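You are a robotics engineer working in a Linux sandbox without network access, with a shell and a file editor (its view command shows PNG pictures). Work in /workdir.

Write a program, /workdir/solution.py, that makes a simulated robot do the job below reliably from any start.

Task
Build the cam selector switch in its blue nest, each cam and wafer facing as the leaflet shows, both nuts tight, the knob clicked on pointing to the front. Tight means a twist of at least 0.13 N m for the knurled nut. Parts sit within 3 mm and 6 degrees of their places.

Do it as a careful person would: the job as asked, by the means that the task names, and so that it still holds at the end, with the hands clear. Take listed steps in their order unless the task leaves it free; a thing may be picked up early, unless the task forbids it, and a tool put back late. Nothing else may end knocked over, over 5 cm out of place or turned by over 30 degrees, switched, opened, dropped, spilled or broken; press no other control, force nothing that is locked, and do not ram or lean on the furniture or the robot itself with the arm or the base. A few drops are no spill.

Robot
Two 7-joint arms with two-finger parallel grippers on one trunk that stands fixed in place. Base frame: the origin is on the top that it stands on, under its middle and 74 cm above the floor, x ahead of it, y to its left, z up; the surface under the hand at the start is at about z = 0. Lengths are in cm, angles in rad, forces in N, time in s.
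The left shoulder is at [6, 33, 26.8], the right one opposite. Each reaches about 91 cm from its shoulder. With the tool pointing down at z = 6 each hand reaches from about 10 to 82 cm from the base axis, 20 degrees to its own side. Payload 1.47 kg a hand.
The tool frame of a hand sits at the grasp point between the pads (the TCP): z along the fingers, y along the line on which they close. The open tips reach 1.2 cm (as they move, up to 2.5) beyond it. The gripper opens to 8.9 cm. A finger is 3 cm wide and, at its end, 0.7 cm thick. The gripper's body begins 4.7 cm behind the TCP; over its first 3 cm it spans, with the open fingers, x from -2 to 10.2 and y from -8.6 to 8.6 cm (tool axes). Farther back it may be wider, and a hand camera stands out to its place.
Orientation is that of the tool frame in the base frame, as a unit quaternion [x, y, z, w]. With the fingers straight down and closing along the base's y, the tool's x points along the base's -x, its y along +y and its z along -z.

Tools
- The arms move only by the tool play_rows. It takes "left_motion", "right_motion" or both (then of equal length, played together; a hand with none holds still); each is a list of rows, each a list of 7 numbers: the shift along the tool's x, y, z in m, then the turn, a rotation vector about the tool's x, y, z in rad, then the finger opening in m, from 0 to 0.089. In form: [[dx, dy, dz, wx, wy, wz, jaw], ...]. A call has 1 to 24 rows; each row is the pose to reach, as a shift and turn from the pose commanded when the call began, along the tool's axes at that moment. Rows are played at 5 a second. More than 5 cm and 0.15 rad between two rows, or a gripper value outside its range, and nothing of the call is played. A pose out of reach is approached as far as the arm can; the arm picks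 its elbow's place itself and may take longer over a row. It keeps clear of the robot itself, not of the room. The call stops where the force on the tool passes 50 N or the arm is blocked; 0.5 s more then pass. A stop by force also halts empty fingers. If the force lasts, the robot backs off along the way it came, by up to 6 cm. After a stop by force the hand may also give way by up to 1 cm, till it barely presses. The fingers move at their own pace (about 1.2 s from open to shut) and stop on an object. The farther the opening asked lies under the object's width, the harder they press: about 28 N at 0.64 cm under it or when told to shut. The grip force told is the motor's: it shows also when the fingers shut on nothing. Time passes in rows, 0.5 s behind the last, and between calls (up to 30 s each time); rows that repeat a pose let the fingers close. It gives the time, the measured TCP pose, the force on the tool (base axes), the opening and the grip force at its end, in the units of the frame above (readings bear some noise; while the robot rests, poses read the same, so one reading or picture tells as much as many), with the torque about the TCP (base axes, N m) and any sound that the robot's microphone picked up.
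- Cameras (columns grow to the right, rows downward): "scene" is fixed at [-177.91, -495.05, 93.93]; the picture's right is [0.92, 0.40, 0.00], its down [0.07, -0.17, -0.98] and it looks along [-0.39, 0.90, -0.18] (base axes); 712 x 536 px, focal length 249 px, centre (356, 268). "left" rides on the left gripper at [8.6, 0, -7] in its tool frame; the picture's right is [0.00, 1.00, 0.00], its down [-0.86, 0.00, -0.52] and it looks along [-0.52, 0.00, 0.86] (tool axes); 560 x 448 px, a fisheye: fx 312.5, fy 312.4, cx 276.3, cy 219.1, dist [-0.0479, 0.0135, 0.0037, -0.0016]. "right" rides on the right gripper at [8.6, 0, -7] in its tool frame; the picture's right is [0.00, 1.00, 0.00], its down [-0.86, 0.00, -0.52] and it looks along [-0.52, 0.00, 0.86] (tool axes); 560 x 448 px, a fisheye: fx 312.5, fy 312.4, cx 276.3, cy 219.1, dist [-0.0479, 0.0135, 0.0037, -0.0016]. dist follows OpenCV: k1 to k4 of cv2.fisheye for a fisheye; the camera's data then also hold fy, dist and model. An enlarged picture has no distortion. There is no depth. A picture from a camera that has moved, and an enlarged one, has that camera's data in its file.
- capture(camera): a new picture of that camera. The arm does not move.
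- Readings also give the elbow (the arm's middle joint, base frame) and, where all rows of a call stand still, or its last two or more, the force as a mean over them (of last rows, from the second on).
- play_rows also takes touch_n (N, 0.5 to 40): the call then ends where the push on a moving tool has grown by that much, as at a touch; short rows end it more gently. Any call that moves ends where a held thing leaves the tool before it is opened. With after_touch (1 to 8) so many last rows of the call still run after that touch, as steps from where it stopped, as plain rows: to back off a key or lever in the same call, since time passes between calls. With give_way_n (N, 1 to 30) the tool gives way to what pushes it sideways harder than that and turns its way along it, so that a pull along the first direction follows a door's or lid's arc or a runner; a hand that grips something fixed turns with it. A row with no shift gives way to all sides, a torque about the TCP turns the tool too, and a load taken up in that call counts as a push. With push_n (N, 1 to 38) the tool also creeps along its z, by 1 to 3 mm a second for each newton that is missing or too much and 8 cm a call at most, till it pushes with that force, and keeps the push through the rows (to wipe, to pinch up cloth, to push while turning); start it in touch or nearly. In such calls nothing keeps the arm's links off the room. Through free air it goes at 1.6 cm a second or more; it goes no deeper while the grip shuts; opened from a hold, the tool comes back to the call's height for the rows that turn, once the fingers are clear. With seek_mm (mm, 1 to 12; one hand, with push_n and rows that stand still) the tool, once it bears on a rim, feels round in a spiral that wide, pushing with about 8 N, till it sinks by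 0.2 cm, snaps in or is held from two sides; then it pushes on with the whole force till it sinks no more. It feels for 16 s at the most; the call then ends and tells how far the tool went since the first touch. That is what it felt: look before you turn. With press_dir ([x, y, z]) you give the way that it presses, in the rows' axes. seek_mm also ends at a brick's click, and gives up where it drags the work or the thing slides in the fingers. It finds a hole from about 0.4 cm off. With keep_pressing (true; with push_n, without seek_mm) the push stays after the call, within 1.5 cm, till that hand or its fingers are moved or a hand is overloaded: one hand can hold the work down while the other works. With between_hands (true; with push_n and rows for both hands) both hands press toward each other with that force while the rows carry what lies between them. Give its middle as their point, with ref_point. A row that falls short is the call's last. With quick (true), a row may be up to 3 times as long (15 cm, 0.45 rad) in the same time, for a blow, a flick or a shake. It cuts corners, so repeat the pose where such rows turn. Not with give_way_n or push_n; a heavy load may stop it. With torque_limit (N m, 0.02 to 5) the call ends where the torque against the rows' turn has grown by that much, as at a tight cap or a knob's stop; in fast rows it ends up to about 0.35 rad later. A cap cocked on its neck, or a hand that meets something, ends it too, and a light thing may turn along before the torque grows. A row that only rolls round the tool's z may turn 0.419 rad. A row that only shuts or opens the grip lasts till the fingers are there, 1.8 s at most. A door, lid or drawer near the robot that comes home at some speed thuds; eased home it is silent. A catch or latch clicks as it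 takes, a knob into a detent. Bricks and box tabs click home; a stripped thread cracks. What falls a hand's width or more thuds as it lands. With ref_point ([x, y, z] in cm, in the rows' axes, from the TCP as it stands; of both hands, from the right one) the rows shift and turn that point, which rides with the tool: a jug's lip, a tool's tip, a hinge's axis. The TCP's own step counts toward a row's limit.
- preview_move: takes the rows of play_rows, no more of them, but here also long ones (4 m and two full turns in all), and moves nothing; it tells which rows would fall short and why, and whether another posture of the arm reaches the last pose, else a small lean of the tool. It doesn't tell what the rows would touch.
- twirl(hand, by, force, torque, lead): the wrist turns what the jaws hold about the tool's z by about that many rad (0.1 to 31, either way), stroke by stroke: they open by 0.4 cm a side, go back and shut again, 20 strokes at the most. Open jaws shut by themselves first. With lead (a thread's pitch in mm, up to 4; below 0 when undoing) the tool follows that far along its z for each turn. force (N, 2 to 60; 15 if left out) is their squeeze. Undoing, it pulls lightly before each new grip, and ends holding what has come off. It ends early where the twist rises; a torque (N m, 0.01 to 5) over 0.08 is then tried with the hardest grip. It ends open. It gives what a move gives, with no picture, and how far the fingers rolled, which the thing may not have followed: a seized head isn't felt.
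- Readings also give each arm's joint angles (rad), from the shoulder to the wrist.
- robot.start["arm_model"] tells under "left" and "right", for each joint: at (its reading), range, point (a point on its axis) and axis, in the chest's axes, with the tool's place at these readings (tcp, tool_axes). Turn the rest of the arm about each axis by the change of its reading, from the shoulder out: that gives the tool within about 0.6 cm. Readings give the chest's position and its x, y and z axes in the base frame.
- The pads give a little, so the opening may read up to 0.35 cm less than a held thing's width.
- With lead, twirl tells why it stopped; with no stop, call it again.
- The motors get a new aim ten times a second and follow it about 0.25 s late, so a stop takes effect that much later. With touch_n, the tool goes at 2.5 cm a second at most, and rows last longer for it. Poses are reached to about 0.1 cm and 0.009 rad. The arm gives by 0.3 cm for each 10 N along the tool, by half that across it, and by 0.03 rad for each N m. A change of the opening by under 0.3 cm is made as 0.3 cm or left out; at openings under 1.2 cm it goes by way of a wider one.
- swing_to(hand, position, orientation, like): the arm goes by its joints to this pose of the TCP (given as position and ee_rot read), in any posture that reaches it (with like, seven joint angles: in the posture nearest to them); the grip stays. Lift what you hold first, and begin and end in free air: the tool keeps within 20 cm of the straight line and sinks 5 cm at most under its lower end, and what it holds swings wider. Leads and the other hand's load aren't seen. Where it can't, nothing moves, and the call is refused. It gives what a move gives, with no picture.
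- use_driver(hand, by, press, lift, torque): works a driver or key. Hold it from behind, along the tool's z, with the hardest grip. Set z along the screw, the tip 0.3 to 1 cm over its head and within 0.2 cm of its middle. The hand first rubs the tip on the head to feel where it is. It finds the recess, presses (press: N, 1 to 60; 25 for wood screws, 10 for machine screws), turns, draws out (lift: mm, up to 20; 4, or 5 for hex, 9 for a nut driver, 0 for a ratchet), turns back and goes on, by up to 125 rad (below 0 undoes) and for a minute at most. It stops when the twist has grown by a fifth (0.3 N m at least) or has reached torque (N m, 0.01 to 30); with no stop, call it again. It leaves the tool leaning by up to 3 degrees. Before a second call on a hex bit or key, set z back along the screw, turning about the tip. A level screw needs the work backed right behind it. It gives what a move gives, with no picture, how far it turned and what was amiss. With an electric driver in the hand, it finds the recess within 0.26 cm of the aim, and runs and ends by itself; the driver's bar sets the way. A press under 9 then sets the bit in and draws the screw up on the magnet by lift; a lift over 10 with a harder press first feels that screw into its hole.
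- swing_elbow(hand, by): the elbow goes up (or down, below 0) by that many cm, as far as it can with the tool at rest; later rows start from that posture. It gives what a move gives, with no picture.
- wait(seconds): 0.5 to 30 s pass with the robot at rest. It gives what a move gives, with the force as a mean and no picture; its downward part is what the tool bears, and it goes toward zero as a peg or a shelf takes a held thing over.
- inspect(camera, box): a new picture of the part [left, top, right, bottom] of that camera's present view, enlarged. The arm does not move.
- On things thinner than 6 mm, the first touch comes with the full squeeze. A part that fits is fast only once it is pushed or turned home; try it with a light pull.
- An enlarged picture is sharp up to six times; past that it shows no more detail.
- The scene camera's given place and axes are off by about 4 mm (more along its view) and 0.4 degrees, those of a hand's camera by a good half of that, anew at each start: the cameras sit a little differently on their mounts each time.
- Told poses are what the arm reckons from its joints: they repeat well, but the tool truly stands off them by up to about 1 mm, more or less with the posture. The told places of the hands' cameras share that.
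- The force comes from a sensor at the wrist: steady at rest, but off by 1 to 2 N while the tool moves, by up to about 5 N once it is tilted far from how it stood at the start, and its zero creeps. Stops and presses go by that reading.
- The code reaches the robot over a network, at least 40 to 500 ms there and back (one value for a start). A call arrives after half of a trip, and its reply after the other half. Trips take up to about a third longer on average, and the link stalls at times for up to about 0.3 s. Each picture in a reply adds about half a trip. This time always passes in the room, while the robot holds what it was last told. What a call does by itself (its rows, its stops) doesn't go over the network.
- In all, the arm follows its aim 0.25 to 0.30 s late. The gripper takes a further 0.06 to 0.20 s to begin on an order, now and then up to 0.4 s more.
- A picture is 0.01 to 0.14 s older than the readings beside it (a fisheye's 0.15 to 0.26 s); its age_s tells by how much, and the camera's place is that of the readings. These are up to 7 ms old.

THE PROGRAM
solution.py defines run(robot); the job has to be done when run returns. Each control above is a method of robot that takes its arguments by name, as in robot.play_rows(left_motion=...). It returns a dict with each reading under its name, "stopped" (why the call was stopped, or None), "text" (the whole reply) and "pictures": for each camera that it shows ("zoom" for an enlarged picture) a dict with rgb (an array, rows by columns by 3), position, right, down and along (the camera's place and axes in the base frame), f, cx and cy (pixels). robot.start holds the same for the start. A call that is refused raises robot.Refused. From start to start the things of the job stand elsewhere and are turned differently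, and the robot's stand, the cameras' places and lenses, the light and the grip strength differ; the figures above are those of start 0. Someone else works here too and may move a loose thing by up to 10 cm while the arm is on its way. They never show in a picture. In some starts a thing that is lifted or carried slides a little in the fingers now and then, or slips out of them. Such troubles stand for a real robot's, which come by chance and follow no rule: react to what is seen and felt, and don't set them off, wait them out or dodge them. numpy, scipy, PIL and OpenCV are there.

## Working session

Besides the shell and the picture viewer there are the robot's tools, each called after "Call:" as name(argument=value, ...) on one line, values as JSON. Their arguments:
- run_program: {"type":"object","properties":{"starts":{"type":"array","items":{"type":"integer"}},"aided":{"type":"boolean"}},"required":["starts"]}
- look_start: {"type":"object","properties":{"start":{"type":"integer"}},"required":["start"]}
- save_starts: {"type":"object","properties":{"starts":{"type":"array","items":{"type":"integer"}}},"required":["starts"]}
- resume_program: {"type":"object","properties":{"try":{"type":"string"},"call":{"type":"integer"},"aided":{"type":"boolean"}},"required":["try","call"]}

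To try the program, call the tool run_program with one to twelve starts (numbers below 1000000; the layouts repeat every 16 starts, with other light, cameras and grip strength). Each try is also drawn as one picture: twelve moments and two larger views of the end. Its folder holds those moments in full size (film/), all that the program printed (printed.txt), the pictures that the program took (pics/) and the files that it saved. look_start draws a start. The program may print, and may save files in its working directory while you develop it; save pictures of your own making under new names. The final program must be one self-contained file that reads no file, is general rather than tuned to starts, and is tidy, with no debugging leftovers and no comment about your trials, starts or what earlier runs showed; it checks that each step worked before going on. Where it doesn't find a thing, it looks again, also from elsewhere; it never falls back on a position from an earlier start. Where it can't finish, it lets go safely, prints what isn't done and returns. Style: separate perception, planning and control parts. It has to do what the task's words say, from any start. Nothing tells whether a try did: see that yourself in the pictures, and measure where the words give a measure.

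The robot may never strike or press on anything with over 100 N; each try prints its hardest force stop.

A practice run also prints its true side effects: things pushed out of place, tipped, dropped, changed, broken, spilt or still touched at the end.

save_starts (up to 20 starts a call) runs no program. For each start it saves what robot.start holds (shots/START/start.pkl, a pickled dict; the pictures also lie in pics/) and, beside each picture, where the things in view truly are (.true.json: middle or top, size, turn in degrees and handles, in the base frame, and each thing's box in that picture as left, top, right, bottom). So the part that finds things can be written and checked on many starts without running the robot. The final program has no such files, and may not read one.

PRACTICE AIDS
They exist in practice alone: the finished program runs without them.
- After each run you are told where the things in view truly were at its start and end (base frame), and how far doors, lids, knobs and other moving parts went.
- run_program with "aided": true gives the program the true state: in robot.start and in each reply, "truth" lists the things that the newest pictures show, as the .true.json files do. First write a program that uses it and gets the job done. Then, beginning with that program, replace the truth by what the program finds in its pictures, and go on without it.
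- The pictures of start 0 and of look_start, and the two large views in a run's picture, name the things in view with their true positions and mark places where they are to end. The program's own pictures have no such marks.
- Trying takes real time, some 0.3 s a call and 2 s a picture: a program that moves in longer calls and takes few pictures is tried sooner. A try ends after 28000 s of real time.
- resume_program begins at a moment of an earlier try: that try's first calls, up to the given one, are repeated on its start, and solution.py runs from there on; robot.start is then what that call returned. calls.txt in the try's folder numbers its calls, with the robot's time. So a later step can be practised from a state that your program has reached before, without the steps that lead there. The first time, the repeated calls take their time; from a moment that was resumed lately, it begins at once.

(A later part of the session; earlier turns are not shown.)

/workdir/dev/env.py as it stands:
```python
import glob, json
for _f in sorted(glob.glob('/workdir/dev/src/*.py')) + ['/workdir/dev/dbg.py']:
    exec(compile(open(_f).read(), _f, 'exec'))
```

```bash
cd /workdir; cat dev/src/00_head.py dev/src/10_shapes.py
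```

```text
"""Builds the cam selector switch in its nest with two arms and their hand cameras.

Lengths are in cm and angles in rad. A pose is a 4 x 4 matrix in the base frame.
The file has five parts: geometry, shapes, perception, planning and control.
"""
import itertools
from dataclasses import dataclass, field

import cv2
import numpy as np
from scipy import fft, ndimage
from scipy.spatial import ConvexHull
from scipy.spatial.transform import Rotation

# ======================================================================================
# Geometry
# ======================================================================================


def wrap(angle):
    return (angle + np.pi) % (2 * np.pi) - np.pi


def rot_z(angle):
    c, s, o = np.cos(angle), np.sin(angle), np.zeros(np.shape(angle))
    return np.stack([c, -s, o, s, c, o, o, o, o + 1], -1).reshape(o.shape + (3, 3))


def rot_y(angle):
    c, s, o = np.cos(angle), np.sin(angle), np.zeros(np.shape(angle))
    return np.stack([c, o, s, o, o + 1, o, -s, o, c], -1).reshape(o.shape + (3, 3))


def frame(position=(0, 0, 0), rotation=np.eye(3)):
    pose = np.eye(4)
    pose[:3, :3], pose[:3, 3] = rotation, position
    return pose


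def level(x=0.0, y=0.0, z=0.0, yaw=0.0):
    return frame((x, y, z), rot_z(yaw))


def twist(six):
    """The pose given by a shift and a rotation vector."""
    return frame(six[:3], Rotation.from_rotvec(six[3:]).as_matrix())


def untwist(pose):
    return np.r_[pose[:3, 3], Rotation.from_matrix(pose[:3, :3]).as_rotvec()]


def inverse(pose):
    return frame(-pose[:3, :3].T @ pose[:3, 3], pose[:3, :3].T)


def apply(pose, points):
    return np.asarray(points, float) @ pose[:3, :3].T + pose[:3, 3]


def raised(pose, height):
    return level(z=height) @ pose


def yaw_of(pose):
    return np.arctan2(pose[1, 0] - pose[0, 1], pose[0, 0] + pose[1, 1])


def tilt_of(pose):
    return np.arccos(np.clip(pose[2, 2], -1, 1))


def flattened(pose):
    return level(*pose[:3, 3], yaw_of(pose))


def apart(a, b):
    """Level distance between two poses."""
    return np.linalg.norm(a[:2, 3] - b[:2, 3])


def unit(vectors):
    return vectors / np.maximum(np.linalg.norm(vectors, axis=-1, keepdims=True), 1e-9)


DOWN = frame(rotation=np.diag([-1.0, 1.0, -1.0]))  # tool pointing down, its camera toward -x


# ======================================================================================
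# Shapes: the parts, the furniture and the gripper as convex solids and drawn outlines
# ======================================================================================


class Solid:
    """A convex body with its edges and the faces that meet in them."""

    def __init__(self, corners):
        corners = np.asarray(corners, float)
        hull = ConvexHull(corners)
        self.corners = corners[hull.vertices]
        self.planes = np.unique(hull.equations.round(6), axis=0)
        edges = [(*corners[np.delete(hull.simplices[i], k)], hull.equations[i, :3], hull.equations[j, :3])
                 for i, others in enumerate(hull.neighbors) for k, j in enumerate(others)
                 if i < j and hull.equations[i, :3] @ hull.equations[j, :3] < 0.9999]
        self.edges = np.array(edges)

    def distance(self, points):
        """A lower bound of the distance; below 0 inside."""
        return (points @ self.planes[:, :3].T + self.planes[:, 3]).max(-1)

    def hides(self, points, eye, margin):
        """Whether the body, grown by the margin, stands between the points and the eye."""
        outside = points @ self.planes[:, :3].T + self.planes[:, 3] - margin
        rate = (eye - points) @ self.planes[:, :3].T
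        rate = np.where(np.abs(rate) < 1e-9, 1e-9, rate)
        crossing = -outside / rate
        enters = np.where(rate < 0, crossing, 0).max(1)
        leaves = np.where(rate > 0, crossing, 1).min(1)
        return np.maximum(enters, 0) < np.minimum(leaves, 1)


def rectangle(x0, x1, y0, y1):
    return np.array([(x0, y0), (x1, y0), (x1, y1), (x0, y1)], float)


def circle(radius, x=0.0, y=0.0, sides=24):
    angles = np.arange(sides) * 2 * np.pi / sides
    return np.c_[x + radius * np.cos(angles), y + radius * np.sin(angles)]


def at_height(outline, z):
    return np.c_[outline, np.full(len(outline), z)]


def loft(*sections):
    return Solid(np.vstack([at_height(outline, z) for outline, z in sections]))


def prism(outline, z0, z1):
    return loft((outline, z0), (outline, z1))


def box(x0, x1, y0, y1, z0, z1):
    return prism(rectangle(x0, x1, y0, y1), z0, z1)


def square(half):
    return rectangle(-half, half, -half, half)


class Shape:
    """A rigid thing: solids, marks on its upper faces, and bulk whose edges are not matched."""

    def __init__(self, solids, marks=(), bulk=(), spacing=0.15):
        self.solids = list(solids) + list(bulk)
        self.corners = np.vstack([solid.corners for solid in self.solids])
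        self.low, self.high = self.corners.min(0), self.corners.max(0)
        self.radius = np.linalg.norm(self.corners[:, :2], axis=1).max()
        cloud = np.vstack([self._sample(solid.edges, spacing)[:, 0] for solid in self.solids] + [self.corners])
        self.cloud = cloud[np.unique((cloud / spacing).round(), axis=0, return_index=True)[1]]
        up = np.array([0, 0, 1.0])
        samples = [self._sample([(a, b, up, up) for a, b in zip(mark, np.roll(mark, -1, 0))], spacing)
                   for mark in marks]
        for solid in solids:
            own = self._sample(solid.edges, spacing)
            for other in self.solids:
                if other is not solid:
                    own = own[other.distance(own[:, 0]) > 0.02]
            samples.append(own)
        samples = np.concatenate(samples) if samples else np.zeros((0, 4, 3))
        self.points, self.tangents, self.faces = samples[:, 0], samples[:, 1], samples[:, 2:]
        bend = (self.faces[:, 0] * self.faces[:, 1]).sum(1)
        self.drawn = (bend < 0.75) | (bend > 0.99999)

    @staticmethod
    def _sample(edges, spacing):
        samples = []
        for a, b, first, second in edges:
            count = max(1, round(np.linalg.norm(b - a) / spacing))
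            samples += [(a + (b - a) * (k + 0.5) / count, unit(b - a), first, second) for k in range(count)]
        return np.array(samples)

    def distance(self, points):
        return np.min([solid.distance(points) for solid in self.solids], axis=0)

    def hides(self, points, eye, margin):
        return np.any([solid.hides(points, eye, margin) for solid in self.solids], axis=0)

    def seen_from(self, eye):
        """Which edge samples show from a point given in the shape's own frame."""
        facing = (self.faces * unit(eye - self.points)[:, None]).sum(2) > 0
        shown = np.flatnonzero((facing[:, 0] != facing[:, 1]) | (facing.all(1) & self.drawn))
        return shown[~self.hides(self.points[shown], eye, -0.01)]


# Each part's frame lies under its axis, on its lowest face. In the finished switch x runs
# along the line of the studs to the viewer's right, and -y is the front.
STUD_X = 3.3
LAYER = 1.09
CAM_HEIGHT = 1.07
NUT_HEIGHT = 1.08
KNOB_HEIGHT = 2.0
PLATE_THICKNESS = 0.22
NEST_TOP = 1.2
DECK_TOP = 2.84
STUD_TOP = 8.5
SHAFT_TOP = 10.2
SIDES = (-1, 1)


def nest_shape():
    bolts = [(5.5 * i, 4.0 * j) for i in SIDES for j in SIDES]
    slab = rectangle(-6.5, 6.5, -5.0, 5.0)
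    top = rectangle(-6.305, 6.305, -4.805, 4.805)
    walls = [box(-2.9, 2.7, -2.2, 2.2, NEST_TOP, NEST_TOP + 1.2)]
    heads = [prism(circle(0.42, x, y, 12), NEST_TOP + 0.1, NEST_TOP + 0.48) for x, y in bolts]
    return Shape([loft((slab, 0.15), (slab, NEST_TOP - 0.2), (top, NEST_TOP))],
                 [at_height(circle(0.528, x, y), NEST_TOP + 0.05) for x, y in bolts], walls + heads, 0.3)


def base_shape():
    """The bulb lies behind it, along +y."""
    deck = loft((rectangle(-4.1, 4.1, -2.2, 2.2), DECK_TOP - 0.04), (rectangle(-4.06, 4.06, -2.16, 2.16), DECK_TOP))
    shaft = loft((square(0.3), DECK_TOP), (square(0.3), SHAFT_TOP - 0.3), (square(0.155), SHAFT_TOP))
    studs = [prism(circle(0.23, i * STUD_X), DECK_TOP, STUD_TOP - 1.2) for i in SIDES]
    threads = [loft((circle(0.25, i * STUD_X), STUD_TOP - 1.2), (circle(0.25, i * STUD_X), STUD_TOP - 0.13),
                    (circle(0.15, i * STUD_X), STUD_TOP)) for i in SIDES]
    bulb = Solid([(i * 2.92, y, z) for i in SIDES for y, z in circle(0.2, 3.7, 0.46, 12)])
    return Shape([deck, shaft, *studs, *threads, bulb], bulk=[box(-2.2, 2.2, -1.7, 1.7, 0, DECK_TOP - 0.1)])


def cam_shape():
    """The lobe points along x."""
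    half = np.array([(0.5, 0.96), (1.75, 0.305), (1.826, 0.12)])
    return Shape([prism(circle(1.155), 0, CAM_HEIGHT), prism(np.r_[half, half * (1, -1)], 0, CAM_HEIGHT)],
                 [at_height(square(0.335), CAM_HEIGHT), at_height(circle(0.2, 1.42, sides=12), CAM_HEIGHT + 0.01)],
                 spacing=0.08)


def wafer_shape():
    """The tabs point along -y."""
    ends = [box(i * 2.42, i * 4.1, -2.43, 2.43, 0, LAYER) for i in SIDES]
    bars = [box(-2.42, 2.42, j * 2.075, j * 2.43, 0, LAYER) for j in SIDES]
    tabs = [box(i * 2.68, i * 3.33, -3.46, -2.43, 0.53, 0.6) for i in SIDES]
    springs = [box(i * 2.15, i * 2.42, -1.45, 1.45, 0.2, 0.95) for i in SIDES]
    return Shape(ends + bars + tabs, [at_height(circle(0.3, i * STUD_X, sides=16), LAYER) for i in SIDES], springs)


def plate_shape():
    sheet = box(-4.1, 4.1, -2.43, 2.43, 0, PLATE_THICKNESS)
    lips = [box(-2.0, 2.0, j * 2.29, j * 2.435, PLATE_THICKNESS, 0.83) for j in SIDES]
    holes = [at_height(circle(0.31, i * STUD_X, sides=16), PLATE_THICKNESS) for i in SIDES]
    return Shape([sheet, prism(circle(0.675), PLATE_THICKNESS, 1.42), *lips], holes + [at_height(circle(0.475), 1.42)])


def nut_shape():
    return Shape([prism(circle(0.97), 0.27, NUT_HEIGHT)], [at_height(circle(0.29, sides=16), NUT_HEIGHT)],
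                 [prism(circle(0.5, sides=12), 0, 0.24)], 0.08)


def knob_shape():
    """The pointer lies along -y."""
    return Shape([prism(circle(1.746, sides=36), 0, KNOB_HEIGHT), box(-0.128, 0.128, -1.865, -0.21, 0.2, 2.06)],
                 spacing=0.1)


def stand_shape():
    """The small H-shaped stand that is bolted down beside the nest."""
    return Shape([box(i * 2.0, i * 2.81, -1.79, 1.79, 0, 0.97) for i in SIDES] + [box(-2, 2, -0.75, 0.75, 0, 0.2)],
                 bulk=[box(-1.4, 1.4, -0.4, 0.4, 0.2, 0.65)])


def leaflet_shape():
    """An easel; its frame lies in the middle of its front edge."""
    easel = Solid([(i * 21.0, y, z) for i in SIDES for y, z in ((0, 0), (15.3, 26.5), (19.3, 0))])
    return Shape([], bulk=[easel], spacing=0.5)


SHAPES = {"nest": nest_shape(), "base": base_shape(), "cam": cam_shape(), "wafer": wafer_shape(),
          "plate": plate_shape(), "nut": nut_shape(), "knob": knob_shape(), "stand": stand_shape(),
          "leaflet": leaflet_shape(),
          "pillar": Shape([], bulk=[prism(circle(6.3), 0, 1.2), prism(circle(4.6, sides=12), 0, 30)], spacing=0.5)}

CAMERA_MOUNT = frame((8.575, 0, -7), rot_y(-0.5435) @ rot_z(np.pi / 2))
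PALM = (-2.2, 2.2, -5.2, 5.2, -12, -4.7)
CAMERA_BOX = (2.0, 10.3, -4.0, 4.0, -12, -4.7)
WRIST_BOX = (-5.0, 5.0, -7.0, 7.0, -20, -8.0)
WIDEST = 8.9


def tip_reach(opening):
    """How far the finger tips stand beyond the TCP; they move on a 5.5 cm link."""
    return np.sqrt(5.5 ** 2 - (opening / 2 - 0.9) ** 2) - 3.0


def finger_boxes(opening):
    """The fingers and their links in the tool frame, each as x0, x1, y0, y1, z0, z1."""
    y, z = opening / 2, tip_reach(opening)
    half = [(1.5, y, y + 0.7, z - 4.3, z), (1.0, y, y + 1.35, z - 4.3, z - 1.05),
            (1.0, y, y + 1.7, z - 5.2, z - 3.9), (0.8, y + 0.5, y + 4.3, z - 8.0, z - 5.2)]
    return [(-x, x, j * y0, j * y1, z0, z1) for x, y0, y1, z0, z1 in half for j in SIDES]


def gripper_shape(opening):
    """What of the gripper its camera can see."""
    return Shape([], bulk=[box(*b) for b in finger_boxes(opening) + [PALM]], spacing=9.0)
```

```bash
cd /workdir; cat dev/src/30_kin.py dev/src/32_plan.py
```

```text
# ======================================================================================
# Planning
# ======================================================================================


class Kinematics:
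    """One arm: a ball shoulder, an offset elbow and an offset wrist."""

    UPPER, FORE, HAND = np.array([5.25, 0, 29.3]), np.array([-7.75, 0, 34.25]), np.array([-7.6, 0, 24.68])
    FLANGE = np.diag([-1.0, -1.0, 1.0])

    def __init__(self, start, hand):
        model = start["arm_model"][hand]
        self.shoulder = np.add(start["chest position"], model["point"][0])
        self.limits = np.array(model["range"])
        sense = np.sign(model["axis"][0][2])
        self.senses = np.array([sense, 1, sense, 1, sense, 1, sense])

    def forward(self, joints):
        """Elbows, wrists and tool poses for rows of joint angles."""
        angles = np.atleast_2d(joints) * self.senses
        turns = [rot_z(angles[:, 0])]
        for i in range(1, 7):
            turns.append(turns[-1] @ (rot_y if i % 2 else rot_z)(angles[:, i]))
        elbows = self.shoulder + turns[2] @ self.UPPER
        wrists = elbows + turns[3] @ self.FORE
        tools = np.tile(np.eye(4), (len(angles), 1, 1))
        tools[:, :3, :3], tools[:, :3, 3] = turns[6] @ self.FLANGE, wrists + turns[5] @ self.HAND
        return elbows, wrists, tools

    def postures(self, tool):
        """All postures that reach the tool pose, for a grid of angles of the last joint."""
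        roll = np.linspace(-3.0, 3.0, 121)
        hand = tool[:3, :3] @ self.FLANGE @ rot_z(-roll)
        span = tool[:3, 3] - hand @ self.HAND - self.shoulder
        upper, fore = np.linalg.norm(self.UPPER), np.linalg.norm(self.FORE)
        cosine = ((span ** 2).sum(1) - upper ** 2 - fore ** 2) / (2 * upper * fore)
        elbow = (np.arccos(np.clip(cosine, -1, 1)) + np.arctan2(self.UPPER[0], self.UPPER[2])
                 - np.arctan2(self.FORE[0], self.FORE[2]))
        in_fore, in_hand = rot_y(-elbow) @ self.UPPER + self.FORE, np.einsum("nji,nj->ni", hand, span)
        sine = -in_hand[:, 1] / in_fore[:, 0]
        solvable, found = (np.abs(cosine) < 1) & (np.abs(sine) < 1), []
        for turn in (np.arcsin(np.clip(sine, -1, 1)), wrap(np.pi - np.arcsin(np.clip(sine, -1, 1)))):
            bend = wrap(np.arctan2(in_fore[:, 0] * np.cos(turn), in_fore[:, 2])
                        - np.arctan2(in_hand[:, 0], in_hand[:, 2]))
            ball = hand @ rot_y(-bend) @ rot_z(-turn) @ rot_y(-elbow)
            for s in SIDES:
                found.append(np.c_[np.arctan2(s * ball[:, 1, 2], s * ball[:, 0, 2]),
                                   s * np.arccos(np.clip(ball[:, 2, 2], -1, 1)),
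                                   np.arctan2(s * ball[:, 2, 1], -s * ball[:, 2, 0]),
                                   elbow, turn, bend, roll][solvable])
        found = np.vstack(found) * self.senses
        return found[self.margins(found).min(1) > 0.04]

    def margins(self, joints):
        return np.minimum(joints - self.limits[:, 0], self.limits[:, 1] - joints)

    def strain(self, joints):
        """How awkward postures are: joints near their ends, a low or stretched elbow, a wound-up shoulder."""
        wanted = np.array([0.5, 0.3, 0.5, 0.25, 0.3, 0.3, 0.45])
        cramped = (np.maximum(1 - self.margins(joints) / wanted, 0) ** 2).sum(1)
        elbows, wrists, _ = self.forward(joints)
        sideways = unit(np.cross(wrists - self.shoulder, (0, 0, 1)))
        swung = ((elbows - self.shoulder) * sideways).sum(1) / 15
        low = np.maximum(38 - elbows[:, 2], 0) / 5
        stretched = np.maximum(0.8 - joints[:, 3], 0) / 0.15
        flipped = np.abs(joints[:, 4]) > np.pi / 2
        wound = (joints[:, 0] ** 2 + joints[:, 2] ** 2) / 8
        return 8 * cramped + swung ** 2 + low ** 2 + stretched ** 2 + 1.5 * flipped + wound

    def site_postures(self, tools, near):
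        """Postures for the first tool pose from which the others follow smoothly; the best come first."""
        first = last = self.postures(tools[0])
        if not len(first):
            return []
        cost = self.strain(first)
        for tool in tools[1:]:
            following = self.postures(tool)
            if not len(following):
                return []
            last = following[np.linalg.norm(last[:, None] - following, axis=2).argmin(1)]
            jump = np.abs(last - first).max(1)
            cost = np.maximum(cost, self.strain(last)) + 100 * (jump > 1.1)
        cost = cost + 0.15 * np.abs(first - near).sum(1)
        chosen = []
        for i in np.argsort(cost):
            if cost[i] < 14 and all(np.abs(first[i] - other).max() > 0.7 for _, other in chosen):
                chosen.append((cost[i], first[i]))
        return chosen[:4]


@dataclass
class Step:
    """One picture of the leaflet: a part and its seat, in the frame of the nest (the base) or of the base."""
    name: str
    seat: np.ndarray
    turns: int = 1             # in how many yaws round the circle it may go on


PLATE_SEAT = DECK_TOP + 4 * LAYER
STEPS = [Step("base", level(z=NEST_TOP))]
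for layer, (colour, lobe) in enumerate([("red", -0.5), ("yellow", 1.0), ("blue", 0.5), ("green", 0.0)]):
    STEPS += [Step(f"{colour} cam", level(z=DECK_TOP + layer * LAYER, yaw=lobe * np.pi)),
              Step("wafer", level(z=DECK_TOP + layer * LAYER))]
STEPS += [Step("plate", level(z=PLATE_SEAT), 2),
          *[Step("nut", level(i * STUD_X, 0, PLATE_SEAT + PLATE_THICKNESS), 8) for i in SIDES],
          Step("knob", level(z=PLATE_SEAT + 1.42))]

TRANSIT = 20.0                 # the TCP's height between places


@dataclass(eq=False)
class Grasp:
    hold: np.ndarray           # the tool's pose in the part's frame
    width: float
    lean: float
    cost: float

    @property
    def opening(self):
        return min(max(self.width + 1.0, 2.0), WIDEST)

    @property
    def release(self):
        return min(max(self.width + 0.5, 1.6), WIDEST)


# By kind: the band of heights where the pads may bear, and the grips as (yaw in degrees, cost).
# At yaw 0 the fingers close along the part's y.
GRIPS = {"base": (SHAFT_TOP - 2.8, SHAFT_TOP - 0.3, [(0, 0)]),
         "cam": (0, CAM_HEIGHT, [(i * a, 0) for i in SIDES for a in (7.5, 22.5, 30)] + [(90, 4)]),
         "wafer": (0, LAYER, [(0, 0), (90, 5)]),
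         "plate": (0, 0.83, [(0, 0)]),
         "nut": (0.15, NUT_HEIGHT, [(a, 0) for a in range(0, 180, 30)]),
         "knob": (0.4, KNOB_HEIGHT, [(90 + a, abs(a) / 60) for a in range(-50, 51, 25)])}


def grasps_of(kind):
    """The ways to take a kind of part, upright or leaning, in the middle of the pads or off it."""
    floor, top, grips = GRIPS[kind]
    grasps = []
    for (degrees, cost), half_turn in itertools.product(grips, (0, np.pi)):
        yaw = np.radians(degrees) + half_turn
        points = SHAPES[kind].cloud @ rot_z(yaw)
        across = points[(np.abs(points[:, 0]) < 1.5) & (points[:, 2] > floor), 1]
        width, middle = np.ptp(across), (across.min() + across.max()) / 2
        for lean, shift, tips in itertools.product((0, 0.1, -0.1, 0.2, -0.2, 0.3, -0.3, 0.4, 0.5),
                                                   (0, 0.45, -0.45, 0.9, -0.9), (0.2, 0.4)):
            height = floor + tips + 1.5 * abs(np.sin(lean)) - shift * np.sin(lean)
            hold = (level(yaw=yaw) @ level(0, middle, height) @ DOWN @ frame(rotation=rot_y(-lean))
                    @ level(-shift, 0, -tip_reach(width)))
            if top - height > 0.3:
                shallow = 6 * max(0, 0.8 - (top - height))
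                grasps.append(Grasp(hold, width, lean, cost + shallow + 2 * tips + 15 * abs(lean) + 3 * abs(shift)))
    return sorted(grasps, key=lambda grasp: grasp.cost)


GRASPS = {kind: grasps_of(kind) for kind in GRIPS}


def backed(tool, distance):
    return tool @ level(z=-distance)


def at_transit(tool):
    """The tool drawn back along its own axis to the height for travelling."""
    return backed(tool, max(0.0, TRANSIT - tool[2, 3]) / max(-tool[2, 2], 0.5))


class Room:
    """The space that the gripper takes as it comes in along its axis and closes or opens."""

    def __init__(self, width, opening):
        fingers = np.c_[finger_boxes(width), finger_boxes(opening)].reshape(-1, 2, 3, 2)
        others = np.reshape([PALM, CAMERA_BOX, WRIST_BOX], (-1, 3, 2))
        self.low = np.r_[fingers.min((1, 3)), others.min(2)]
        self.high = np.r_[fingers.max((1, 3)), others.max(2)]
        self.low[:, 2] = -22.0
        self.corners = np.array([corner for low, high in zip(self.low, self.high)
                                 for corner in itertools.product(*zip(low, high))])

    def distance(self, tool, thing):
        points = apply(inverse(tool) @ thing.pose, thing.shape.cloud)[:, None]
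        outside = np.maximum(self.low - points, points - self.high)
        gaps = np.linalg.norm(np.maximum(outside, 0), axis=2) + np.minimum(outside.max(2), 0)
        gap = min(gaps.min(), thing.shape.distance(apply(inverse(thing.pose) @ tool, self.corners)).min())
        return gap - 1.0 * (thing.kind == "leaflet")

    def nearest(self, tool, things):
        """The least distance to the bench and the things, and the thing at that distance."""
        gaps = [(apply(tool, self.corners)[:, 2].min() + 0.25, None)]
        for thing in things:
            reach = 8 + 1.8 * (thing.pose[2, 3] + thing.shape.high[2] > tool[2, 3]) * 6
            if apart(tool, thing.pose) < reach + thing.shape.radius:
                gaps.append((self.distance(tool, thing), thing))
        return min(gaps, key=lambda gap: gap[0])


def crowding(tool, shoulder, least):
    """The cost of bringing the wrist near an arm's shoulder."""
    distance = np.linalg.norm(backed(tool, 24.7)[:2, 3] - shoulder[:2])
    return np.inf if distance < least else 2 * max(0.0, least + 2.5 - distance)


def release_height(room, tool, things):
    """How far above its pose the tool has to stay to let go clear of the things, and the gap it then has."""
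    for lift in np.arange(0, 1.01, 0.1):
        gap = room.nearest(raised(tool, lift), things)[0]
        if gap > 0.12:
            return lift, gap
    return None, 0.0


@dataclass
class Transfer:
    hand: str
    part: Thing
    grasp: Grasp
    target: np.ndarray
    cost: float


class Planner:
    """Chooses the arm, the grasp and the way for each move of a part."""

    def __init__(self, scene, arms):
        self.scene, self.arms = scene, arms
        self.failed = []       # (hand, tool pose) of grasps that the arm could not get to

    def _reach_cost(self, arm, pick, place):
        cost = sum(crowding(tool, other.kinematics.shoulder, 15.3 if other is arm else 18.5)
                   for tool in (pick, place) for other in self.arms)
        for hand, tool in self.failed:
            if hand == arm.hand and apart(tool, pick) < 5:
                cost += np.inf if np.abs(tool - pick).max() < 0.06 else 4
        cost += 0.7 * arm.parked + 0.05 * max(0.0, -pick[1, 3] * arm.side)
        if cost == np.inf:
            return cost
        start = arm.kinematics.site_postures([at_transit(pick), pick], arm.joints)
        if not start:
            return np.inf
        end = arm.kinematics.site_postures([raised(place, TRANSIT - place[2, 3]), place], start[0][1])
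        return cost + start[0][0] + end[0][0] if end else np.inf

    def transfer(self, part, targets, steepest=1.0):
        """The best way to bring the part to one of the target poses, or None."""
        others, best = self.scene.besides(part), None
        for grasp in GRASPS[part.kind]:
            if best and grasp.cost > best.cost - 2:
                break
            pick = part.pose @ grasp.hold
            cost = grasp.cost + sum(crowding(pick, arm.kinematics.shoulder, 15.3) for arm in self.arms)
            if abs(grasp.lean) > steepest or cost > (best.cost if best else 99):
                continue
            gap = Room(grasp.width, grasp.opening).nearest(pick, others)[0]
            if gap < 0.08:
                continue
            for target in targets:
                place = target @ grasp.hold
                lift, last_gap = release_height(Room(grasp.width, grasp.release), place, others)
                if lift is None:
                    continue
                tight = 12 * (max(0, 0.4 - gap) + max(0, 0.4 - last_gap)) + 5 * lift
                for arm in self.arms:
                    total = grasp.cost + tight + self._reach_cost(arm, pick, raised(place, lift))
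                    if total < (best.cost if best else np.inf):
                        best = Transfer(arm.hand, part, grasp, target, total)
        return best

    def free_places(self, part, near):
        """Poses for the part on an open spot of the bench, the nearest to a pose."""
        points = at_height(np.mgrid[20:42:1.5, -48:48.1:1.5].reshape(2, -1).T, 0.1)
        room = np.min([thing.shape.distance(apply(inverse(flattened(thing.pose)), points) * (1, 1, 0) + (0, 0, 0.1))
                       - 10 * (thing.kind == "pillar") - 3 * (thing.kind in ("base", "leaflet"))
                       for thing in self.scene.besides(part)], axis=0) - part.shape.radius
        cost = 10 * np.maximum(4 - room, 0) + np.linalg.norm(points[:, :2] - near[:2, 3], axis=1)
        cost += 20 * (np.linalg.norm(points[:, :2] - near[:2, 3], axis=1) < 4)
        return [level(*points[cost.argmin(), :2], 0, yaw_of(near) + k * np.pi / 4) for k in (0, 1, -1, 2, -2, 3, -3, 4)]

    def in_the_way(self, part):
        """The loose things that keep the fingers from the part."""
        nearest = [Room(grasp.width, grasp.opening).nearest(part.pose @ grasp.hold, self.scene.besides(part))
                   for grasp in GRASPS[part.kind][:24]]
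        return list(dict.fromkeys(thing for gap, thing in nearest if gap < 0.1 and thing in self.scene.loose))


def swing_is_clear(kinematics, start, end, outline, things):
    """Whether the hand and its load, given as points in the tool frame, stay clear as the joints run evenly."""
    _, wrists, tools = kinematics.forward(np.linspace(start, end, 20))
    path = tools[:, :3, 3]
    along = unit(path[-1] - path[0])
    nearest = path[0] + np.clip((path - path[0]) @ along, 0, np.linalg.norm(path[-1] - path[0]))[:, None] * along
    if np.linalg.norm(path - nearest, axis=1).max() > 19 or path[:, 2].min() < min(path[[0, -1], 2]) - 4.5:
        return False
    points = np.vstack([apply(tool, outline) for tool in tools])
    for thing in things:
        if thing.kind == "leaflet":
            back = inverse(thing.pose)
            gap = min(thing.shape.distance(apply(back, points)).min(), thing.shape.distance(apply(back, wrists)).min() - 6)
            if gap < 2:
                return False
        elif thing.kind == "base":
            over = np.linalg.norm(points[:, :2] - thing.pose[:2, 3], axis=1) < 8
            if (points[over, 2] < thing.pose[2, 3] + SHAFT_TOP + 2).any():
                return False
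    return points[:, 2].min() > 5
```

```bash
cd /workdir; cat dev/src/40_arm.py; cat dev/dbg.py
```

```text
# ======================================================================================
# Control
# ======================================================================================


class Trouble(Exception):
    """A step did not work."""


class Arm:
    """Moves one arm and takes its camera's pictures."""

    def __init__(self, robot, hand):
        self.robot, self.hand, self.side = robot, hand, 1 if hand == "left" else -1
        self.kinematics = Kinematics(robot.start, hand)
        self.lens = robot.start["pictures"][hand]
        self.correction = np.eye(4)
        self.parked = False
        self.load = self.grasp = None      # the thing in the fingers, and how it was taken
        self.hold = None                   # the tool's pose in that thing's frame, as last measured
        self._read(robot.start)
        self.aim, self.jaw = self.tool, min(self.opening, WIDEST)

    def _read(self, reply):
        def own(name):
            return reply[f"{self.hand}_{name}"]

        self.reply = reply
        self.tool = frame(own("position"), Rotation.from_quat(own("ee_rot")).as_matrix())
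        self.joints, self.force = np.array(own("joint angles")), np.array(own("force"))
        self.opening = own("finger_gap")

    def _rows(self, goal, step):
        six = untwist(inverse(self.aim) @ goal)
        count = max(1, int(np.ceil(max(np.linalg.norm(six[:3]) / step, np.linalg.norm(six[3:]) / 0.12))))
        return [six * (k + 1) / count for k in range(count)]

    def _motion(self, rows):
        return {f"{self.hand}_motion": [[*map(float, np.r_[row[:3] / 100, row[3:]]), self.jaw / 100] for row in rows]}

    def _settle_aim(self, goal):
        """Keeps the commanded pose as the reference, unless the tool ended somewhere else."""
        miss = untwist(inverse(goal) @ self.tool)
        arrived = not self.reply["stopped"] and np.linalg.norm(miss[:3]) < 0.6 and np.linalg.norm(miss[3:]) < 0.03
        log('    ', self.hand[0], 't %.1f' % self.reply['clock'], show(self.tool), 'miss', miss[:3], 'F', self.force, 'gap', self.opening, self.reply['stopped'] or '', self.reply['text'][self.reply['text'].find('sound'):][:80] if 'sound' in self.reply['text'] else '')  # DBG
        self.aim = goal if arrived else self.tool
        return arrived

    def move(self, goal, step=3.0, rest=0, **options):
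        """Goes in a straight line, so many cm a row; tells whether the goal was reached."""
        while True:
            rows = self._rows(goal, step)
            last = len(rows) + rest <= 24
            rows = rows + rows[-1:] * rest if last else rows[:min(24, len(rows) - 1)]
            end = self.aim @ twist(rows[-1])
            self._read(self.robot.play_rows(**self._motion(rows), **options))
            arrived = self._settle_aim(end)
            if last or not arrived:
                return arrived

    def can_move(self, goals):
        """Whether straight moves through the goals stay in reach and clear of the robot itself."""
        rows = [untwist(inverse(self.aim) @ goal) for goal in goals]
        text = self.robot.preview_move(**self._motion(rows))["text"]
        if "every row is in reach" not in text: log('     preview', text[:300])  # DBG
        return "every row is in reach" in text

    def swing(self, goal, joints):
        self.parked = False
        try:
            self._read(self.robot.swing_to(
                hand=self.hand, position=goal[:3, 3].tolist(), like=list(map(float, joints)),
                orientation=Rotation.from_matrix(goal[:3, :3]).as_quat().tolist()))
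        except self.robot.Refused:
            log('     swing refused', show(goal), joints)  # DBG
            return False
        log('     swing', joints, 'off', np.abs(joints - self.joints).max().round(2))  # DBG
        return self._settle_aim(goal)

    def _routes(self, goal, posture, things):
        """Chains of clear swings to the posture: straight there, or by way of poses higher up and at the side."""
        outline = Room(0, self.opening).corners
        if self.load:
            outline = np.r_[outline, apply(inverse(self.hold), self.load.shape.corners)]

        def clear(start, end):
            return swing_is_clear(self.kinematics, start, end, outline, things)

        if clear(self.joints, posture):
            yield [(goal, posture)]
        ways = [raised(self.aim, 10), raised(goal, 10), self.rest_pose, level(28, 15 * self.side, 34, np.pi) @ DOWN]
        stops = [(way, joints) for way in ways for _, joints in self.kinematics.site_postures([way], posture)]
        firsts = [stop for stop in stops if clear(self.joints, stop[1])]
        lasts = [stop for stop in stops if clear(stop[1], posture)]
        chains = [[a] if a is b else [a, b] for a in firsts for b in lasts if a is b or clear(a[1], b[1])]
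        chains.sort(key=lambda chain: len(chain) + np.abs(np.diff([self.joints, *(j for _, j in chain), posture], axis=0)).sum())
        if chains:
            yield chains[0] + [(goal, posture)]

    def travel(self, goals, things):
        """Swings to the first pose, in a posture from which straight moves lead on through the others."""
        for _, posture in self.kinematics.site_postures(goals, self.joints):
            for route in self._routes(goals[0], posture, things):
                if all(self.swing(*stop) for stop in route):
                    if len(goals) == 1 or self.can_move(goals[1:]):
                        return True
                    break
                if self.reply["stopped"]:
                    return False
        return False

    @property
    def rest_pose(self):
        return level(12, 78 * self.side, 30, np.pi + 1.4 * self.side) @ DOWN

    def rise(self, height=TRANSIT):
        """Draws the hand back along its axis to that height."""
        if self.aim[2, 3] < height - 0.5:
            self.move(backed(self.aim, (height - self.aim[2, 3]) / max(-self.aim[2, 2], 0.5)))

    def set_jaw(self, opening):
        self.jaw = float(np.clip(opening, 0, WIDEST))
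        self.move(self.aim, rest=2)

    def twirl(self, angle, **options):
        self._read(self.robot.twirl(hand=self.hand, by=angle, **options))
        log('     twirl', self.reply['text'][:700].replace('\n', ' | '))  # DBG
        self.aim, self.jaw = self.tool, self.opening
        return self.reply["text"]

    def picture_from(self, data):
        return Picture(data, self.tool, self.opening, self.correction)

    def look(self):
        return self.picture_from(self.robot.capture(camera=self.hand)["pictures"][self.hand])

    def zoom(self, points, border):
        """An enlarged picture of the square round these points."""
        local = apply(inverse(self.tool @ CAMERA_MOUNT @ self.correction), points)
        pixels = lens_pixels(self.lens, local)
        size = np.array(self.lens["rgb"].shape[1::-1])
        half = np.ptp(pixels, axis=0).max() / 2 + border * self.lens["f"] / np.linalg.norm(local.mean(0))
        half = np.clip(half, 45, size.min() / 2 - 1)
        middle = np.clip((pixels.min(0) + pixels.max(0)) / 2, half, size - 1 - half)
        corners = [int(round(v)) for v in (*(middle - half), *(middle + half))]
        return self.picture_from(self.robot.inspect(camera=self.hand, box=corners)["pictures"]["zoom"])


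import pickle as _pk
np.set_printoptions(precision=3, suppress=True, linewidth=160)
def keep(pic, name, **extra):
    _pk.dump(dict(data=pic.data, tool=pic.tool, opening=pic.opening, correction=inverse(pic.told) @ pic.pose, **extra), open(name + '.pkl', 'wb'))
def load(name):
    d = _pk.load(open(name, 'rb')); p = Picture(d['data'], d['tool'], d['opening'], d['correction']); p.extra = d; return p
def overlay(pic, items, others=(), scale=1):
    im = cv2.resize(pic.data['rgb'][:, :, ::-1].copy(), None, fx=scale, fy=scale, interpolation=cv2.INTER_CUBIC)
    for k, (shape, pose) in enumerate(items):
        pts, px, n = edge_samples(pic, shape, pose, others)
        for u in px:
            cv2.circle(im, tuple(((u + 0.5) * scale * 16 - 8).round().astype(int)), 14, [(255, 0, 255), (0, 255, 255), (255, 255, 0)][k % 3], -1, cv2.LINE_AA, 4)
    return im
def tile(ims, cols, path):
    h = max(i.shape[0] for i in ims); w = max(i.shape[1] for i in ims)
    W = np.zeros((h * ((len(ims) + cols - 1) // cols), w * cols, 3), np.uint8)
    for k, i in enumerate(ims): W[k // cols * h:k // cols * h + i.shape[0], k % cols * w:k % cols * w + i.shape[1]] = i
    cv2.imwrite(path, W)
def show(pose):
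    if pose[2, 2] < -0.3: pose = pose @ DOWN
    return '[%.3f %.3f %.3f | yaw %.2f tilt %.2f %.2f]' % (*pose[:3, 3], np.degrees(yaw_of(pose)), np.degrees(pose[0, 2]), np.degrees(pose[1, 2]))
import os as _os
_LOG = open('log.txt', 'w') if not _os.path.exists('/workdir/dev/env.py') or _os.getcwd() != '/workdir' else None
def log(*a):
    if _LOG: print(*a, file=_LOG, flush=True)
_SNAPS = [0]
def snap(name, pic, items, others=()):
    _SNAPS[0] += 1; name = 's%03d_%s' % (_SNAPS[0], name); log('     snap', name)
    oth = [o for o in others if not any(o[1] is i[1] for i in items)]
    im = cv2.resize(pic.data['rgb'][:, :, ::-1].copy(), None, fx=1, fy=1)
    for k, (shape, pose) in enumerate(items):
        pts, px, n = edge_samples(pic, shape, pose, [o for o in others if o[1] is not pose])
        for u in px: cv2.circle(im, tuple((u * 16).round().astype(int)), 14, [(255, 0, 255), (0, 255, 255), (255, 255, 0)][k % 3], -1, cv2.LINE_AA, 4)
    cv2.imwrite(name + '.jpg', im, [cv2.IMWRITE_JPEG_QUALITY, 92])
    nm = {id(v): k for k, v in SHAPES.items()}
    keep(pic, name, items=[(nm[id(s)], p) for s, p in items], others=[(nm[id(s)], p) for s, p in others])
```

```bash
cd /workdir; cat dev/src/50_job.py
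```

```text
class Job:
    """Surveys the bench and carries out the leaflet's steps."""

    STATIONS = [(38, 47, np.pi), (24, 47, np.pi - 0.5), (24, 10, np.pi), (38, 16, 0.1)]

    def __init__(self, robot):
        self.arms = {hand: Arm(robot, hand) for hand in ("left", "right")}
        self.scene = Scene([arm.kinematics.shoulder for arm in self.arms.values()])
        self.planner = Planner(self.scene, list(self.arms.values()))

    # ---- moving about and looking

    def go(self, arm, goals):
        """Travels to the first of the poses, with the other arm out of the way."""
        for other in self.arms.values():
            if other is not arm:
                self.park(other)
        arm.rise()
        return arm.travel(goals, self.scene.things)

    def park(self, arm):
        if not arm.parked:
            arm.rise()
            arm.parked = arm.travel([arm.rest_pose], self.scene.things)

    def survey(self, shift=0.0):
        """Pictures of the whole bench, by arm."""
        pictures = {arm: [] for arm in self.arms.values()}
        for arm in sorted(pictures, key=lambda arm: arm.parked):
            arm.set_jaw(WIDEST)
            for x, y, yaw in self.STATIONS:
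                if self.go(arm, [level(x - abs(shift), (y + shift) * arm.side, 31, yaw * arm.side) @ DOWN]):
                    arm.move(arm.aim)
                    pictures[arm].append(arm.look())
        return pictures

    def calibrate(self, arm):
        """Finds how the camera sits on its mount, by rolling the hand over the nest."""
        nest = self.scene.named("nest")[0]
        outward = nest.pose[:2, 3] - arm.kinematics.shoulder[:2]
        high = level(*nest.pose[:2, 3], TRANSIT - 1, np.arctan2(outward[1], outward[0]) + np.pi) @ DOWN
        if not self.go(arm, [high, raised(high, -11)]):
            return False
        views = []
        for sink, rolls in ((0, (0, -1.6, 1.6)), (11, (1.6, -1.6))):
            arm.move(raised(arm.aim, -sink))
            views.append([])
            for roll in rolls:
                if abs(roll - arm.joints[6]) > 0.3:
                    turn = (roll - arm.joints[6]) * arm.kinematics.senses[6]
                    arm.swing(arm.aim @ level(yaw=turn), np.r_[arm.joints[:6], roll])
                arm.move(arm.aim)
                views[-1].append(arm.zoom(apply(nest.pose, nest.shape.corners), 0.8))
        correction, fit = fit_camera(*views, nest.pose)
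        log('calibrated', arm.hand, untwist(correction), show(fit.pose), fit.share)  # DBG
        if fit.share > 0.7:
            arm.correction, nest.pose = correction, fit.pose
        return fit.share > 0.7

    def prepare(self):
        pictures = {arm: [arm.picture_from(arm.lens)] for arm in self.arms.values()}
        for arm in self.arms.values():
            arm.rise(30)
        for shift in (0, 5, -5):
            for arm, new in self.survey(shift).items():
                pictures[arm] += new
            if self.scene.find_furniture(sum(pictures.values(), [])):
                break
        else:
            raise Trouble("the nest or the leaflet was not found")
        for arm in sorted(pictures, key=lambda arm: arm.parked):
            if not (self.calibrate(arm) or self.calibrate(arm)):
                raise Trouble(f"the {arm.hand} camera could not be calibrated")
            for picture in pictures[arm]:
                picture.pose = picture.told @ arm.correction
        self.scene.find_parts(sum(pictures.values(), []))

    def look_around(self, arm, place):
        """Finds the parts near a place anew, from two sides."""
        x, y = place[:2, 3]
        arm.rise()
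        arm.set_jaw(WIDEST)
        pictures = [arm.look()]
        outward = np.arctan2(*(place[:2, 3] - arm.kinematics.shoulder[:2])[::-1])
        for turn in (1.0, -1.0):
            if self.go(arm, [level(x, y, TRANSIT + 4, outward + np.pi + turn) @ DOWN]):
                arm.move(arm.aim)
                pictures.append(arm.look())
        self.scene.find_parts(pictures, (x - 18, x + 18, y - 18, y + 18))

    def loose_parts(self, name):
        """The loose parts of that name; if none is known, the bench is searched again."""
        for shift in (0, 5, -5):
            parts = [thing for thing in self.scene.loose if thing.name == name]
            if parts:
                return parts
            self.scene.find_parts(sum(self.survey(shift).values(), []))
        raise Trouble(f"no {name} was found")

    # ---- picking up and putting down

    def pick(self, plan):
        arm, part, grasp = self.arms[plan.hand], plan.part, plan.grasp
        log('PICK', part.name, plan.hand, show(part.pose), 'hold', show(grasp.hold @ DOWN), 'cost %.1f' % plan.cost)  # DBG
        tool, others = part.pose @ grasp.hold, self.scene.besides(part)
        if not self.go(arm, [at_transit(tool), tool]):
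            self.planner.failed.append((arm.hand, tool))
            raise Trouble(f"the {arm.hand} arm did not get to the {part.name}")
        arm.jaw = grasp.opening
        arm.move(backed(tool, 3.5), rest=2)
        picture = arm.zoom(apply(part.pose, part.shape.corners), 1.0)
        fit = fit_lying([picture], part, bodies(others, part.pose, 12))
        log('  lying', show(fit.pose), 'share %.2f' % fit.share); snap('pick', picture, [(part.shape, fit.pose)])  # DBG
        if fit.share < 0.65:
            self.scene.loose.remove(part)
            self.look_around(arm, part.pose)
            raise Trouble(f"the {part.name} is no longer where it was")
        turned, part.pose = abs(wrap(yaw_of(fit.pose) - yaw_of(part.pose))), fit.pose
        tool = part.pose @ grasp.hold
        if turned > 0.4 or Room(grasp.width, grasp.opening).nearest(tool, others)[0] < 0:
            raise Trouble(f"the {part.name} needs another grasp")
        arm.move(backed(tool, 2.5))
        if not arm.move(tool, step=0.3, touch_n=5):
            self.look_around(arm, part.pose)
            raise Trouble(f"the fingers met something beside the {part.name}")
        arm.set_jaw(0)
        if abs(arm.opening + 0.15 - grasp.width) > 0.35:
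            arm.set_jaw(grasp.opening)
            self.look_around(arm, part.pose)
            raise Trouble(f"the fingers missed the {part.name}")
        arm.load, arm.hold, arm.grasp = part, inverse(part.pose) @ arm.tool, grasp
        arm.hold[:3, 3] -= arm.hold[:3, 1] * (arm.hold[:3, 1] @ (arm.hold[:3, 3] - grasp.hold[:3, 3]))
        self.scene.loose.remove(part)
        arm.move(raised(arm.aim, 1.5), step=0.5)
        self.check_load(arm)
        arm.rise()
        self.check_load(arm)
        return arm

    def check_load(self, arm):
        if arm.opening < arm.grasp.width - 0.5 or arm.opening < 0.2:
            part, arm.load = arm.load, None
            print('DBG slipped', part.name, show(arm.tool), arm.reply['stopped'])
            self.look_around(arm, arm.tool)
            raise Trouble(f"the {part.name} slipped out of the fingers")

    def measure_load(self, arm, picture):
        fit = fit_held(picture, arm.load, arm.hold, bodies(self.scene.built))
        log('  held', 'share %.2f' % fit.share, 'change', untwist(arm.hold @ inverse(picture.tool) @ fit.pose), 'dev', fit.deviations)  # DBG
        if fit.share < 0.6:
            snap('heldbad', picture, [(arm.load.shape, fit.pose)])  # DBG
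            raise Trouble(f"the {arm.load.name} is not seen in the fingers")
        arm.hold = inverse(fit.pose) @ picture.tool
        return fit.pose

    def let_go(self, arm):
        part, arm.load = arm.load, None
        part.pose = arm.tool @ inverse(arm.hold)
        arm.set_jaw(arm.grasp.release)
        return part

    def put_down(self, arm, target):
        """Sets the held part on the bench."""
        tool = target @ arm.hold
        arrived = self.go(arm, [at_transit(tool), tool])
        self.check_load(arm)
        if not arrived:
            return False
        arm.move(raised(tool, 3), rest=2)
        self.check_load(arm)
        try:
            self.measure_load(arm, arm.zoom(apply(arm.tool @ inverse(arm.hold), arm.load.shape.corners), 1.0))
        except Trouble:
            pass
        arm.move(raised(target @ arm.hold, -0.1), step=0.2, touch_n=3)
        self.scene.loose.append(self.let_go(arm))
        arm.rise()
        return True

    def make_reachable(self, part):
        """Moves the part, or a thing in its way, to an open spot."""
        for thing in [part] + self.planner.in_the_way(part):
            plan = self.planner.transfer(thing, self.planner.free_places(thing, thing.pose))
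            if plan:
                self.put_down(self.pick(plan), plan.target)
                return
        raise Trouble(f"the {part.name} is out of reach")

    # ---- building

    def line_up(self, arm, anchor, seat, height):
        """Holds the part at that height over its seat and measures both; returns the seat's pose."""
        part = arm.load
        over = raised(anchor.pose @ seat, height) @ arm.hold
        arrived = self.go(arm, [raised(over, max(2.0, TRANSIT - over[2, 3])), over, raised(over, 1 - height)])
        self.check_load(arm)
        if not arrived:
            raise Trouble(f"the {arm.hand} arm did not get to the nest")
        for _ in range(3):
            arm.move(over, rest=2)
            self.check_load(arm)
            wanted = apply(anchor.pose, anchor.shape.corners[anchor.shape.corners[:, 2] > anchor.shape.high[2] - 3])
            picture = arm.zoom(np.r_[wanted, apply(arm.tool @ inverse(arm.hold), part.shape.corners)], 0.6)
            held = self.measure_load(arm, picture)
            others = bodies(self.scene.built[1:]) + [(part.shape, held)]
            fit = fit_pose([picture], anchor.shape, anchor.pose, (0.15, 0.15, 0.08, 0.005, 0.005, 0.02), 0.4, others,
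                           (0, 0, anchor.shape.high[2]))
            log('  anchor', show(fit.pose), 'share %.2f' % fit.share, 'dev', fit.deviations); snap('over', picture, [(part.shape, held), (anchor.shape, fit.pose)], others)  # DBG
            if fit.share > 0.6:
                if self.scene.built:
                    self.scene.move_switch(fit.pose)
                anchor.pose = fit.pose
            last, over = over, raised(anchor.pose @ seat, height) @ arm.hold
            change = untwist(inverse(last) @ over)
            if fit.share > 0.6 and np.linalg.norm(change[:3]) < 0.5 and np.linalg.norm(change[3:]) < 0.06:
                return anchor.pose @ seat
        raise Trouble(f"the {part.name} could not be lined up")

    def slide_on(self, arm, target, first, last):
        """Lowers the part to its seat; it may catch between the heights first and last above that."""
        goal, axis = target @ arm.hold, target[:3, 2]

        def above(height):
            return frame(axis * height) @ goal

        lift = release_height(Room(arm.grasp.width, arm.grasp.release), goal, self.scene.things)[0]
        log('  lift', lift)  # DBG
        if lift is None:
            raise Trouble(f"there is no room to let go of the {arm.load.name}")
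        arm.move(above(first + 0.5), step=1.0)
        if arm.move(above(max(last - 0.6, lift)), step=0.1, touch_n=4):
            arm.move(above(lift), step=0.3, touch_n=7)
        left = (arm.tool[:3, 3] - goal[:3, 3]) @ axis
        log('  left %.2f' % left, 'side', (arm.tool[:3, 3] - above(left)[:3, 3]))  # DBG
        self.check_load(arm)
        return left < lift + 0.25

    def screw_on(self, arm, target):
        goal = target @ arm.hold
        entry = STUD_TOP - PLATE_SEAT - PLATE_THICKNESS
        arm.move(raised(goal, entry + 0.5), step=1.0)
        arm.move(raised(goal, 0.2), step=0.08, touch_n=3)
        log('  nut left %.2f' % (arm.tool[2, 3] - goal[2, 3]))  # DBG
        snap('nut', arm.zoom(apply(target, arm.load.shape.corners), 3), [])  # DBG
        for _ in range(5):
            text = arm.twirl(31, lead=0.8, torque=0.2)
            log('  nut left %.2f' % (arm.tool[2, 3] - goal[2, 3]), show(arm.tool))  # DBG
            if arm.tool[2, 3] - goal[2, 3] < 0.15 or 'tight' in text:
                break
        snap('nut', arm.zoom(apply(target, arm.load.shape.corners), 3), [])  # DBG
        return True

    def press_on(self, arm, target):
        goal = target @ arm.hold
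        entry = SHAFT_TOP - PLATE_SEAT - 1.42
        arm.move(raised(goal, entry + 0.5), step=1.0)
        arm.move(raised(goal, -0.5), step=0.1, touch_n=5)
        log('  knob left %.2f' % (arm.tool[2, 3] - goal[2, 3]))  # DBG
        for force in (15, 25, 36):
            arm.move(arm.aim, rest=12, push_n=force)
            log('  knob left %.2f' % (arm.tool[2, 3] - goal[2, 3]), arm.reply['text'])  # DBG
        return True

    def check_seat(self, arm, part, target):
        """Whether the part that was just let go sits where it belongs."""
        arm.move(raised(arm.aim, max(4.0, NEST_TOP + SHAFT_TOP + 3.5 - arm.aim[2, 3])))
        arm.jaw = WIDEST
        arm.move(arm.aim, rest=2)
        picture = arm.zoom(apply(target, part.shape.corners), 1.0)
        turn = 0.06 * (part.kind != "nut")
        fit = fit_pose([picture], part.shape, target, (0.1, 0.1, 0.3, 0.01, 0.01, turn), 0.5, bodies(self.scene.built))
        off = untwist(inverse(target) @ fit.pose)
        log('  seated', 'share %.2f' % fit.share, off); snap('seat', picture, [(part.shape, fit.pose)], bodies(self.scene.built))  # DBG
        part.pose = flattened(fit.pose) if part.kind == "base" else target
        return fit.share > 0.6 and np.linalg.norm(off[:3]) < 0.3 and abs(off[5]) < 0.1

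    def build_in(self, step):
        """One try at a step; tells whether it is done."""
        anchor = self.scene.built[0] if self.scene.built else self.scene.named("nest")[0]
        targets = [anchor.pose @ step.seat @ level(yaw=2 * np.pi * k / step.turns) for k in range(step.turns)]
        parts = sorted(self.loose_parts(step.name), key=lambda part: apart(part.pose, anchor.pose))
        plan = next(filter(None, (self.planner.transfer(part, targets, steepest=0.25) for part in parts)), None)
        if plan is None:
            self.make_reachable(parts[0])
            return False
        seat, kind = inverse(anchor.pose) @ plan.target, plan.part.kind
        first, last = {"base": (2.4, 2.4), "wafer": (STUD_TOP, STUD_TOP), "plate": (SHAFT_TOP, STUD_TOP),
                       "nut": (STUD_TOP, STUD_TOP)}.get(kind, (SHAFT_TOP, SHAFT_TOP)) - seat[2, 3]
        arm = self.pick(plan)
        target = self.line_up(arm, anchor, seat, (SHAFT_TOP - seat[2, 3] if kind == "wafer" else first) + 1.5)
        if kind == "nut":
            seated = self.screw_on(arm, target)
        elif kind == "knob":
            seated = self.press_on(arm, target)
        else:
            seated = self.slide_on(arm, target, first, last)
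        if not seated:
            raise Trouble(f"the {step.name} did not go on")
        part = self.let_go(arm)
        seated = self.check_seat(arm, part, target)
        self.scene.built.append(part)
        print('DBG', step.name, 'seated' if seated else 'NOT SEATED', '%.0f s' % arm.reply['clock'])
        return True

    def recover(self):
        """Frees the hands after a step went wrong."""
        for arm in self.arms.values():
            if arm.load:
                arm.move(raised(arm.aim, max(0.0, TRANSIT - arm.aim[2, 3])), step=1.0)
                near = arm.tool @ inverse(arm.hold)
                any(self.put_down(arm, place) for place in self.planner.free_places(arm.load, near))

    def run(self):
        self.prepare()
        for step in STEPS:
            for _ in range(8):
                try:
                    if self.build_in(step):
                        break
                except Trouble as trouble:
                    print(f"Trying again: {trouble}.")
                    log(f"TROUBLE {trouble}")  # DBG
                    self.recover()
            else:
                raise Trouble(f"the {step.name} is not built in")
        for arm in self.arms.values():
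            self.park(arm)


def run(robot):
    try:
        Job(robot).run()
    except Trouble as trouble:
        print(f"Not finished: {trouble}.")
```

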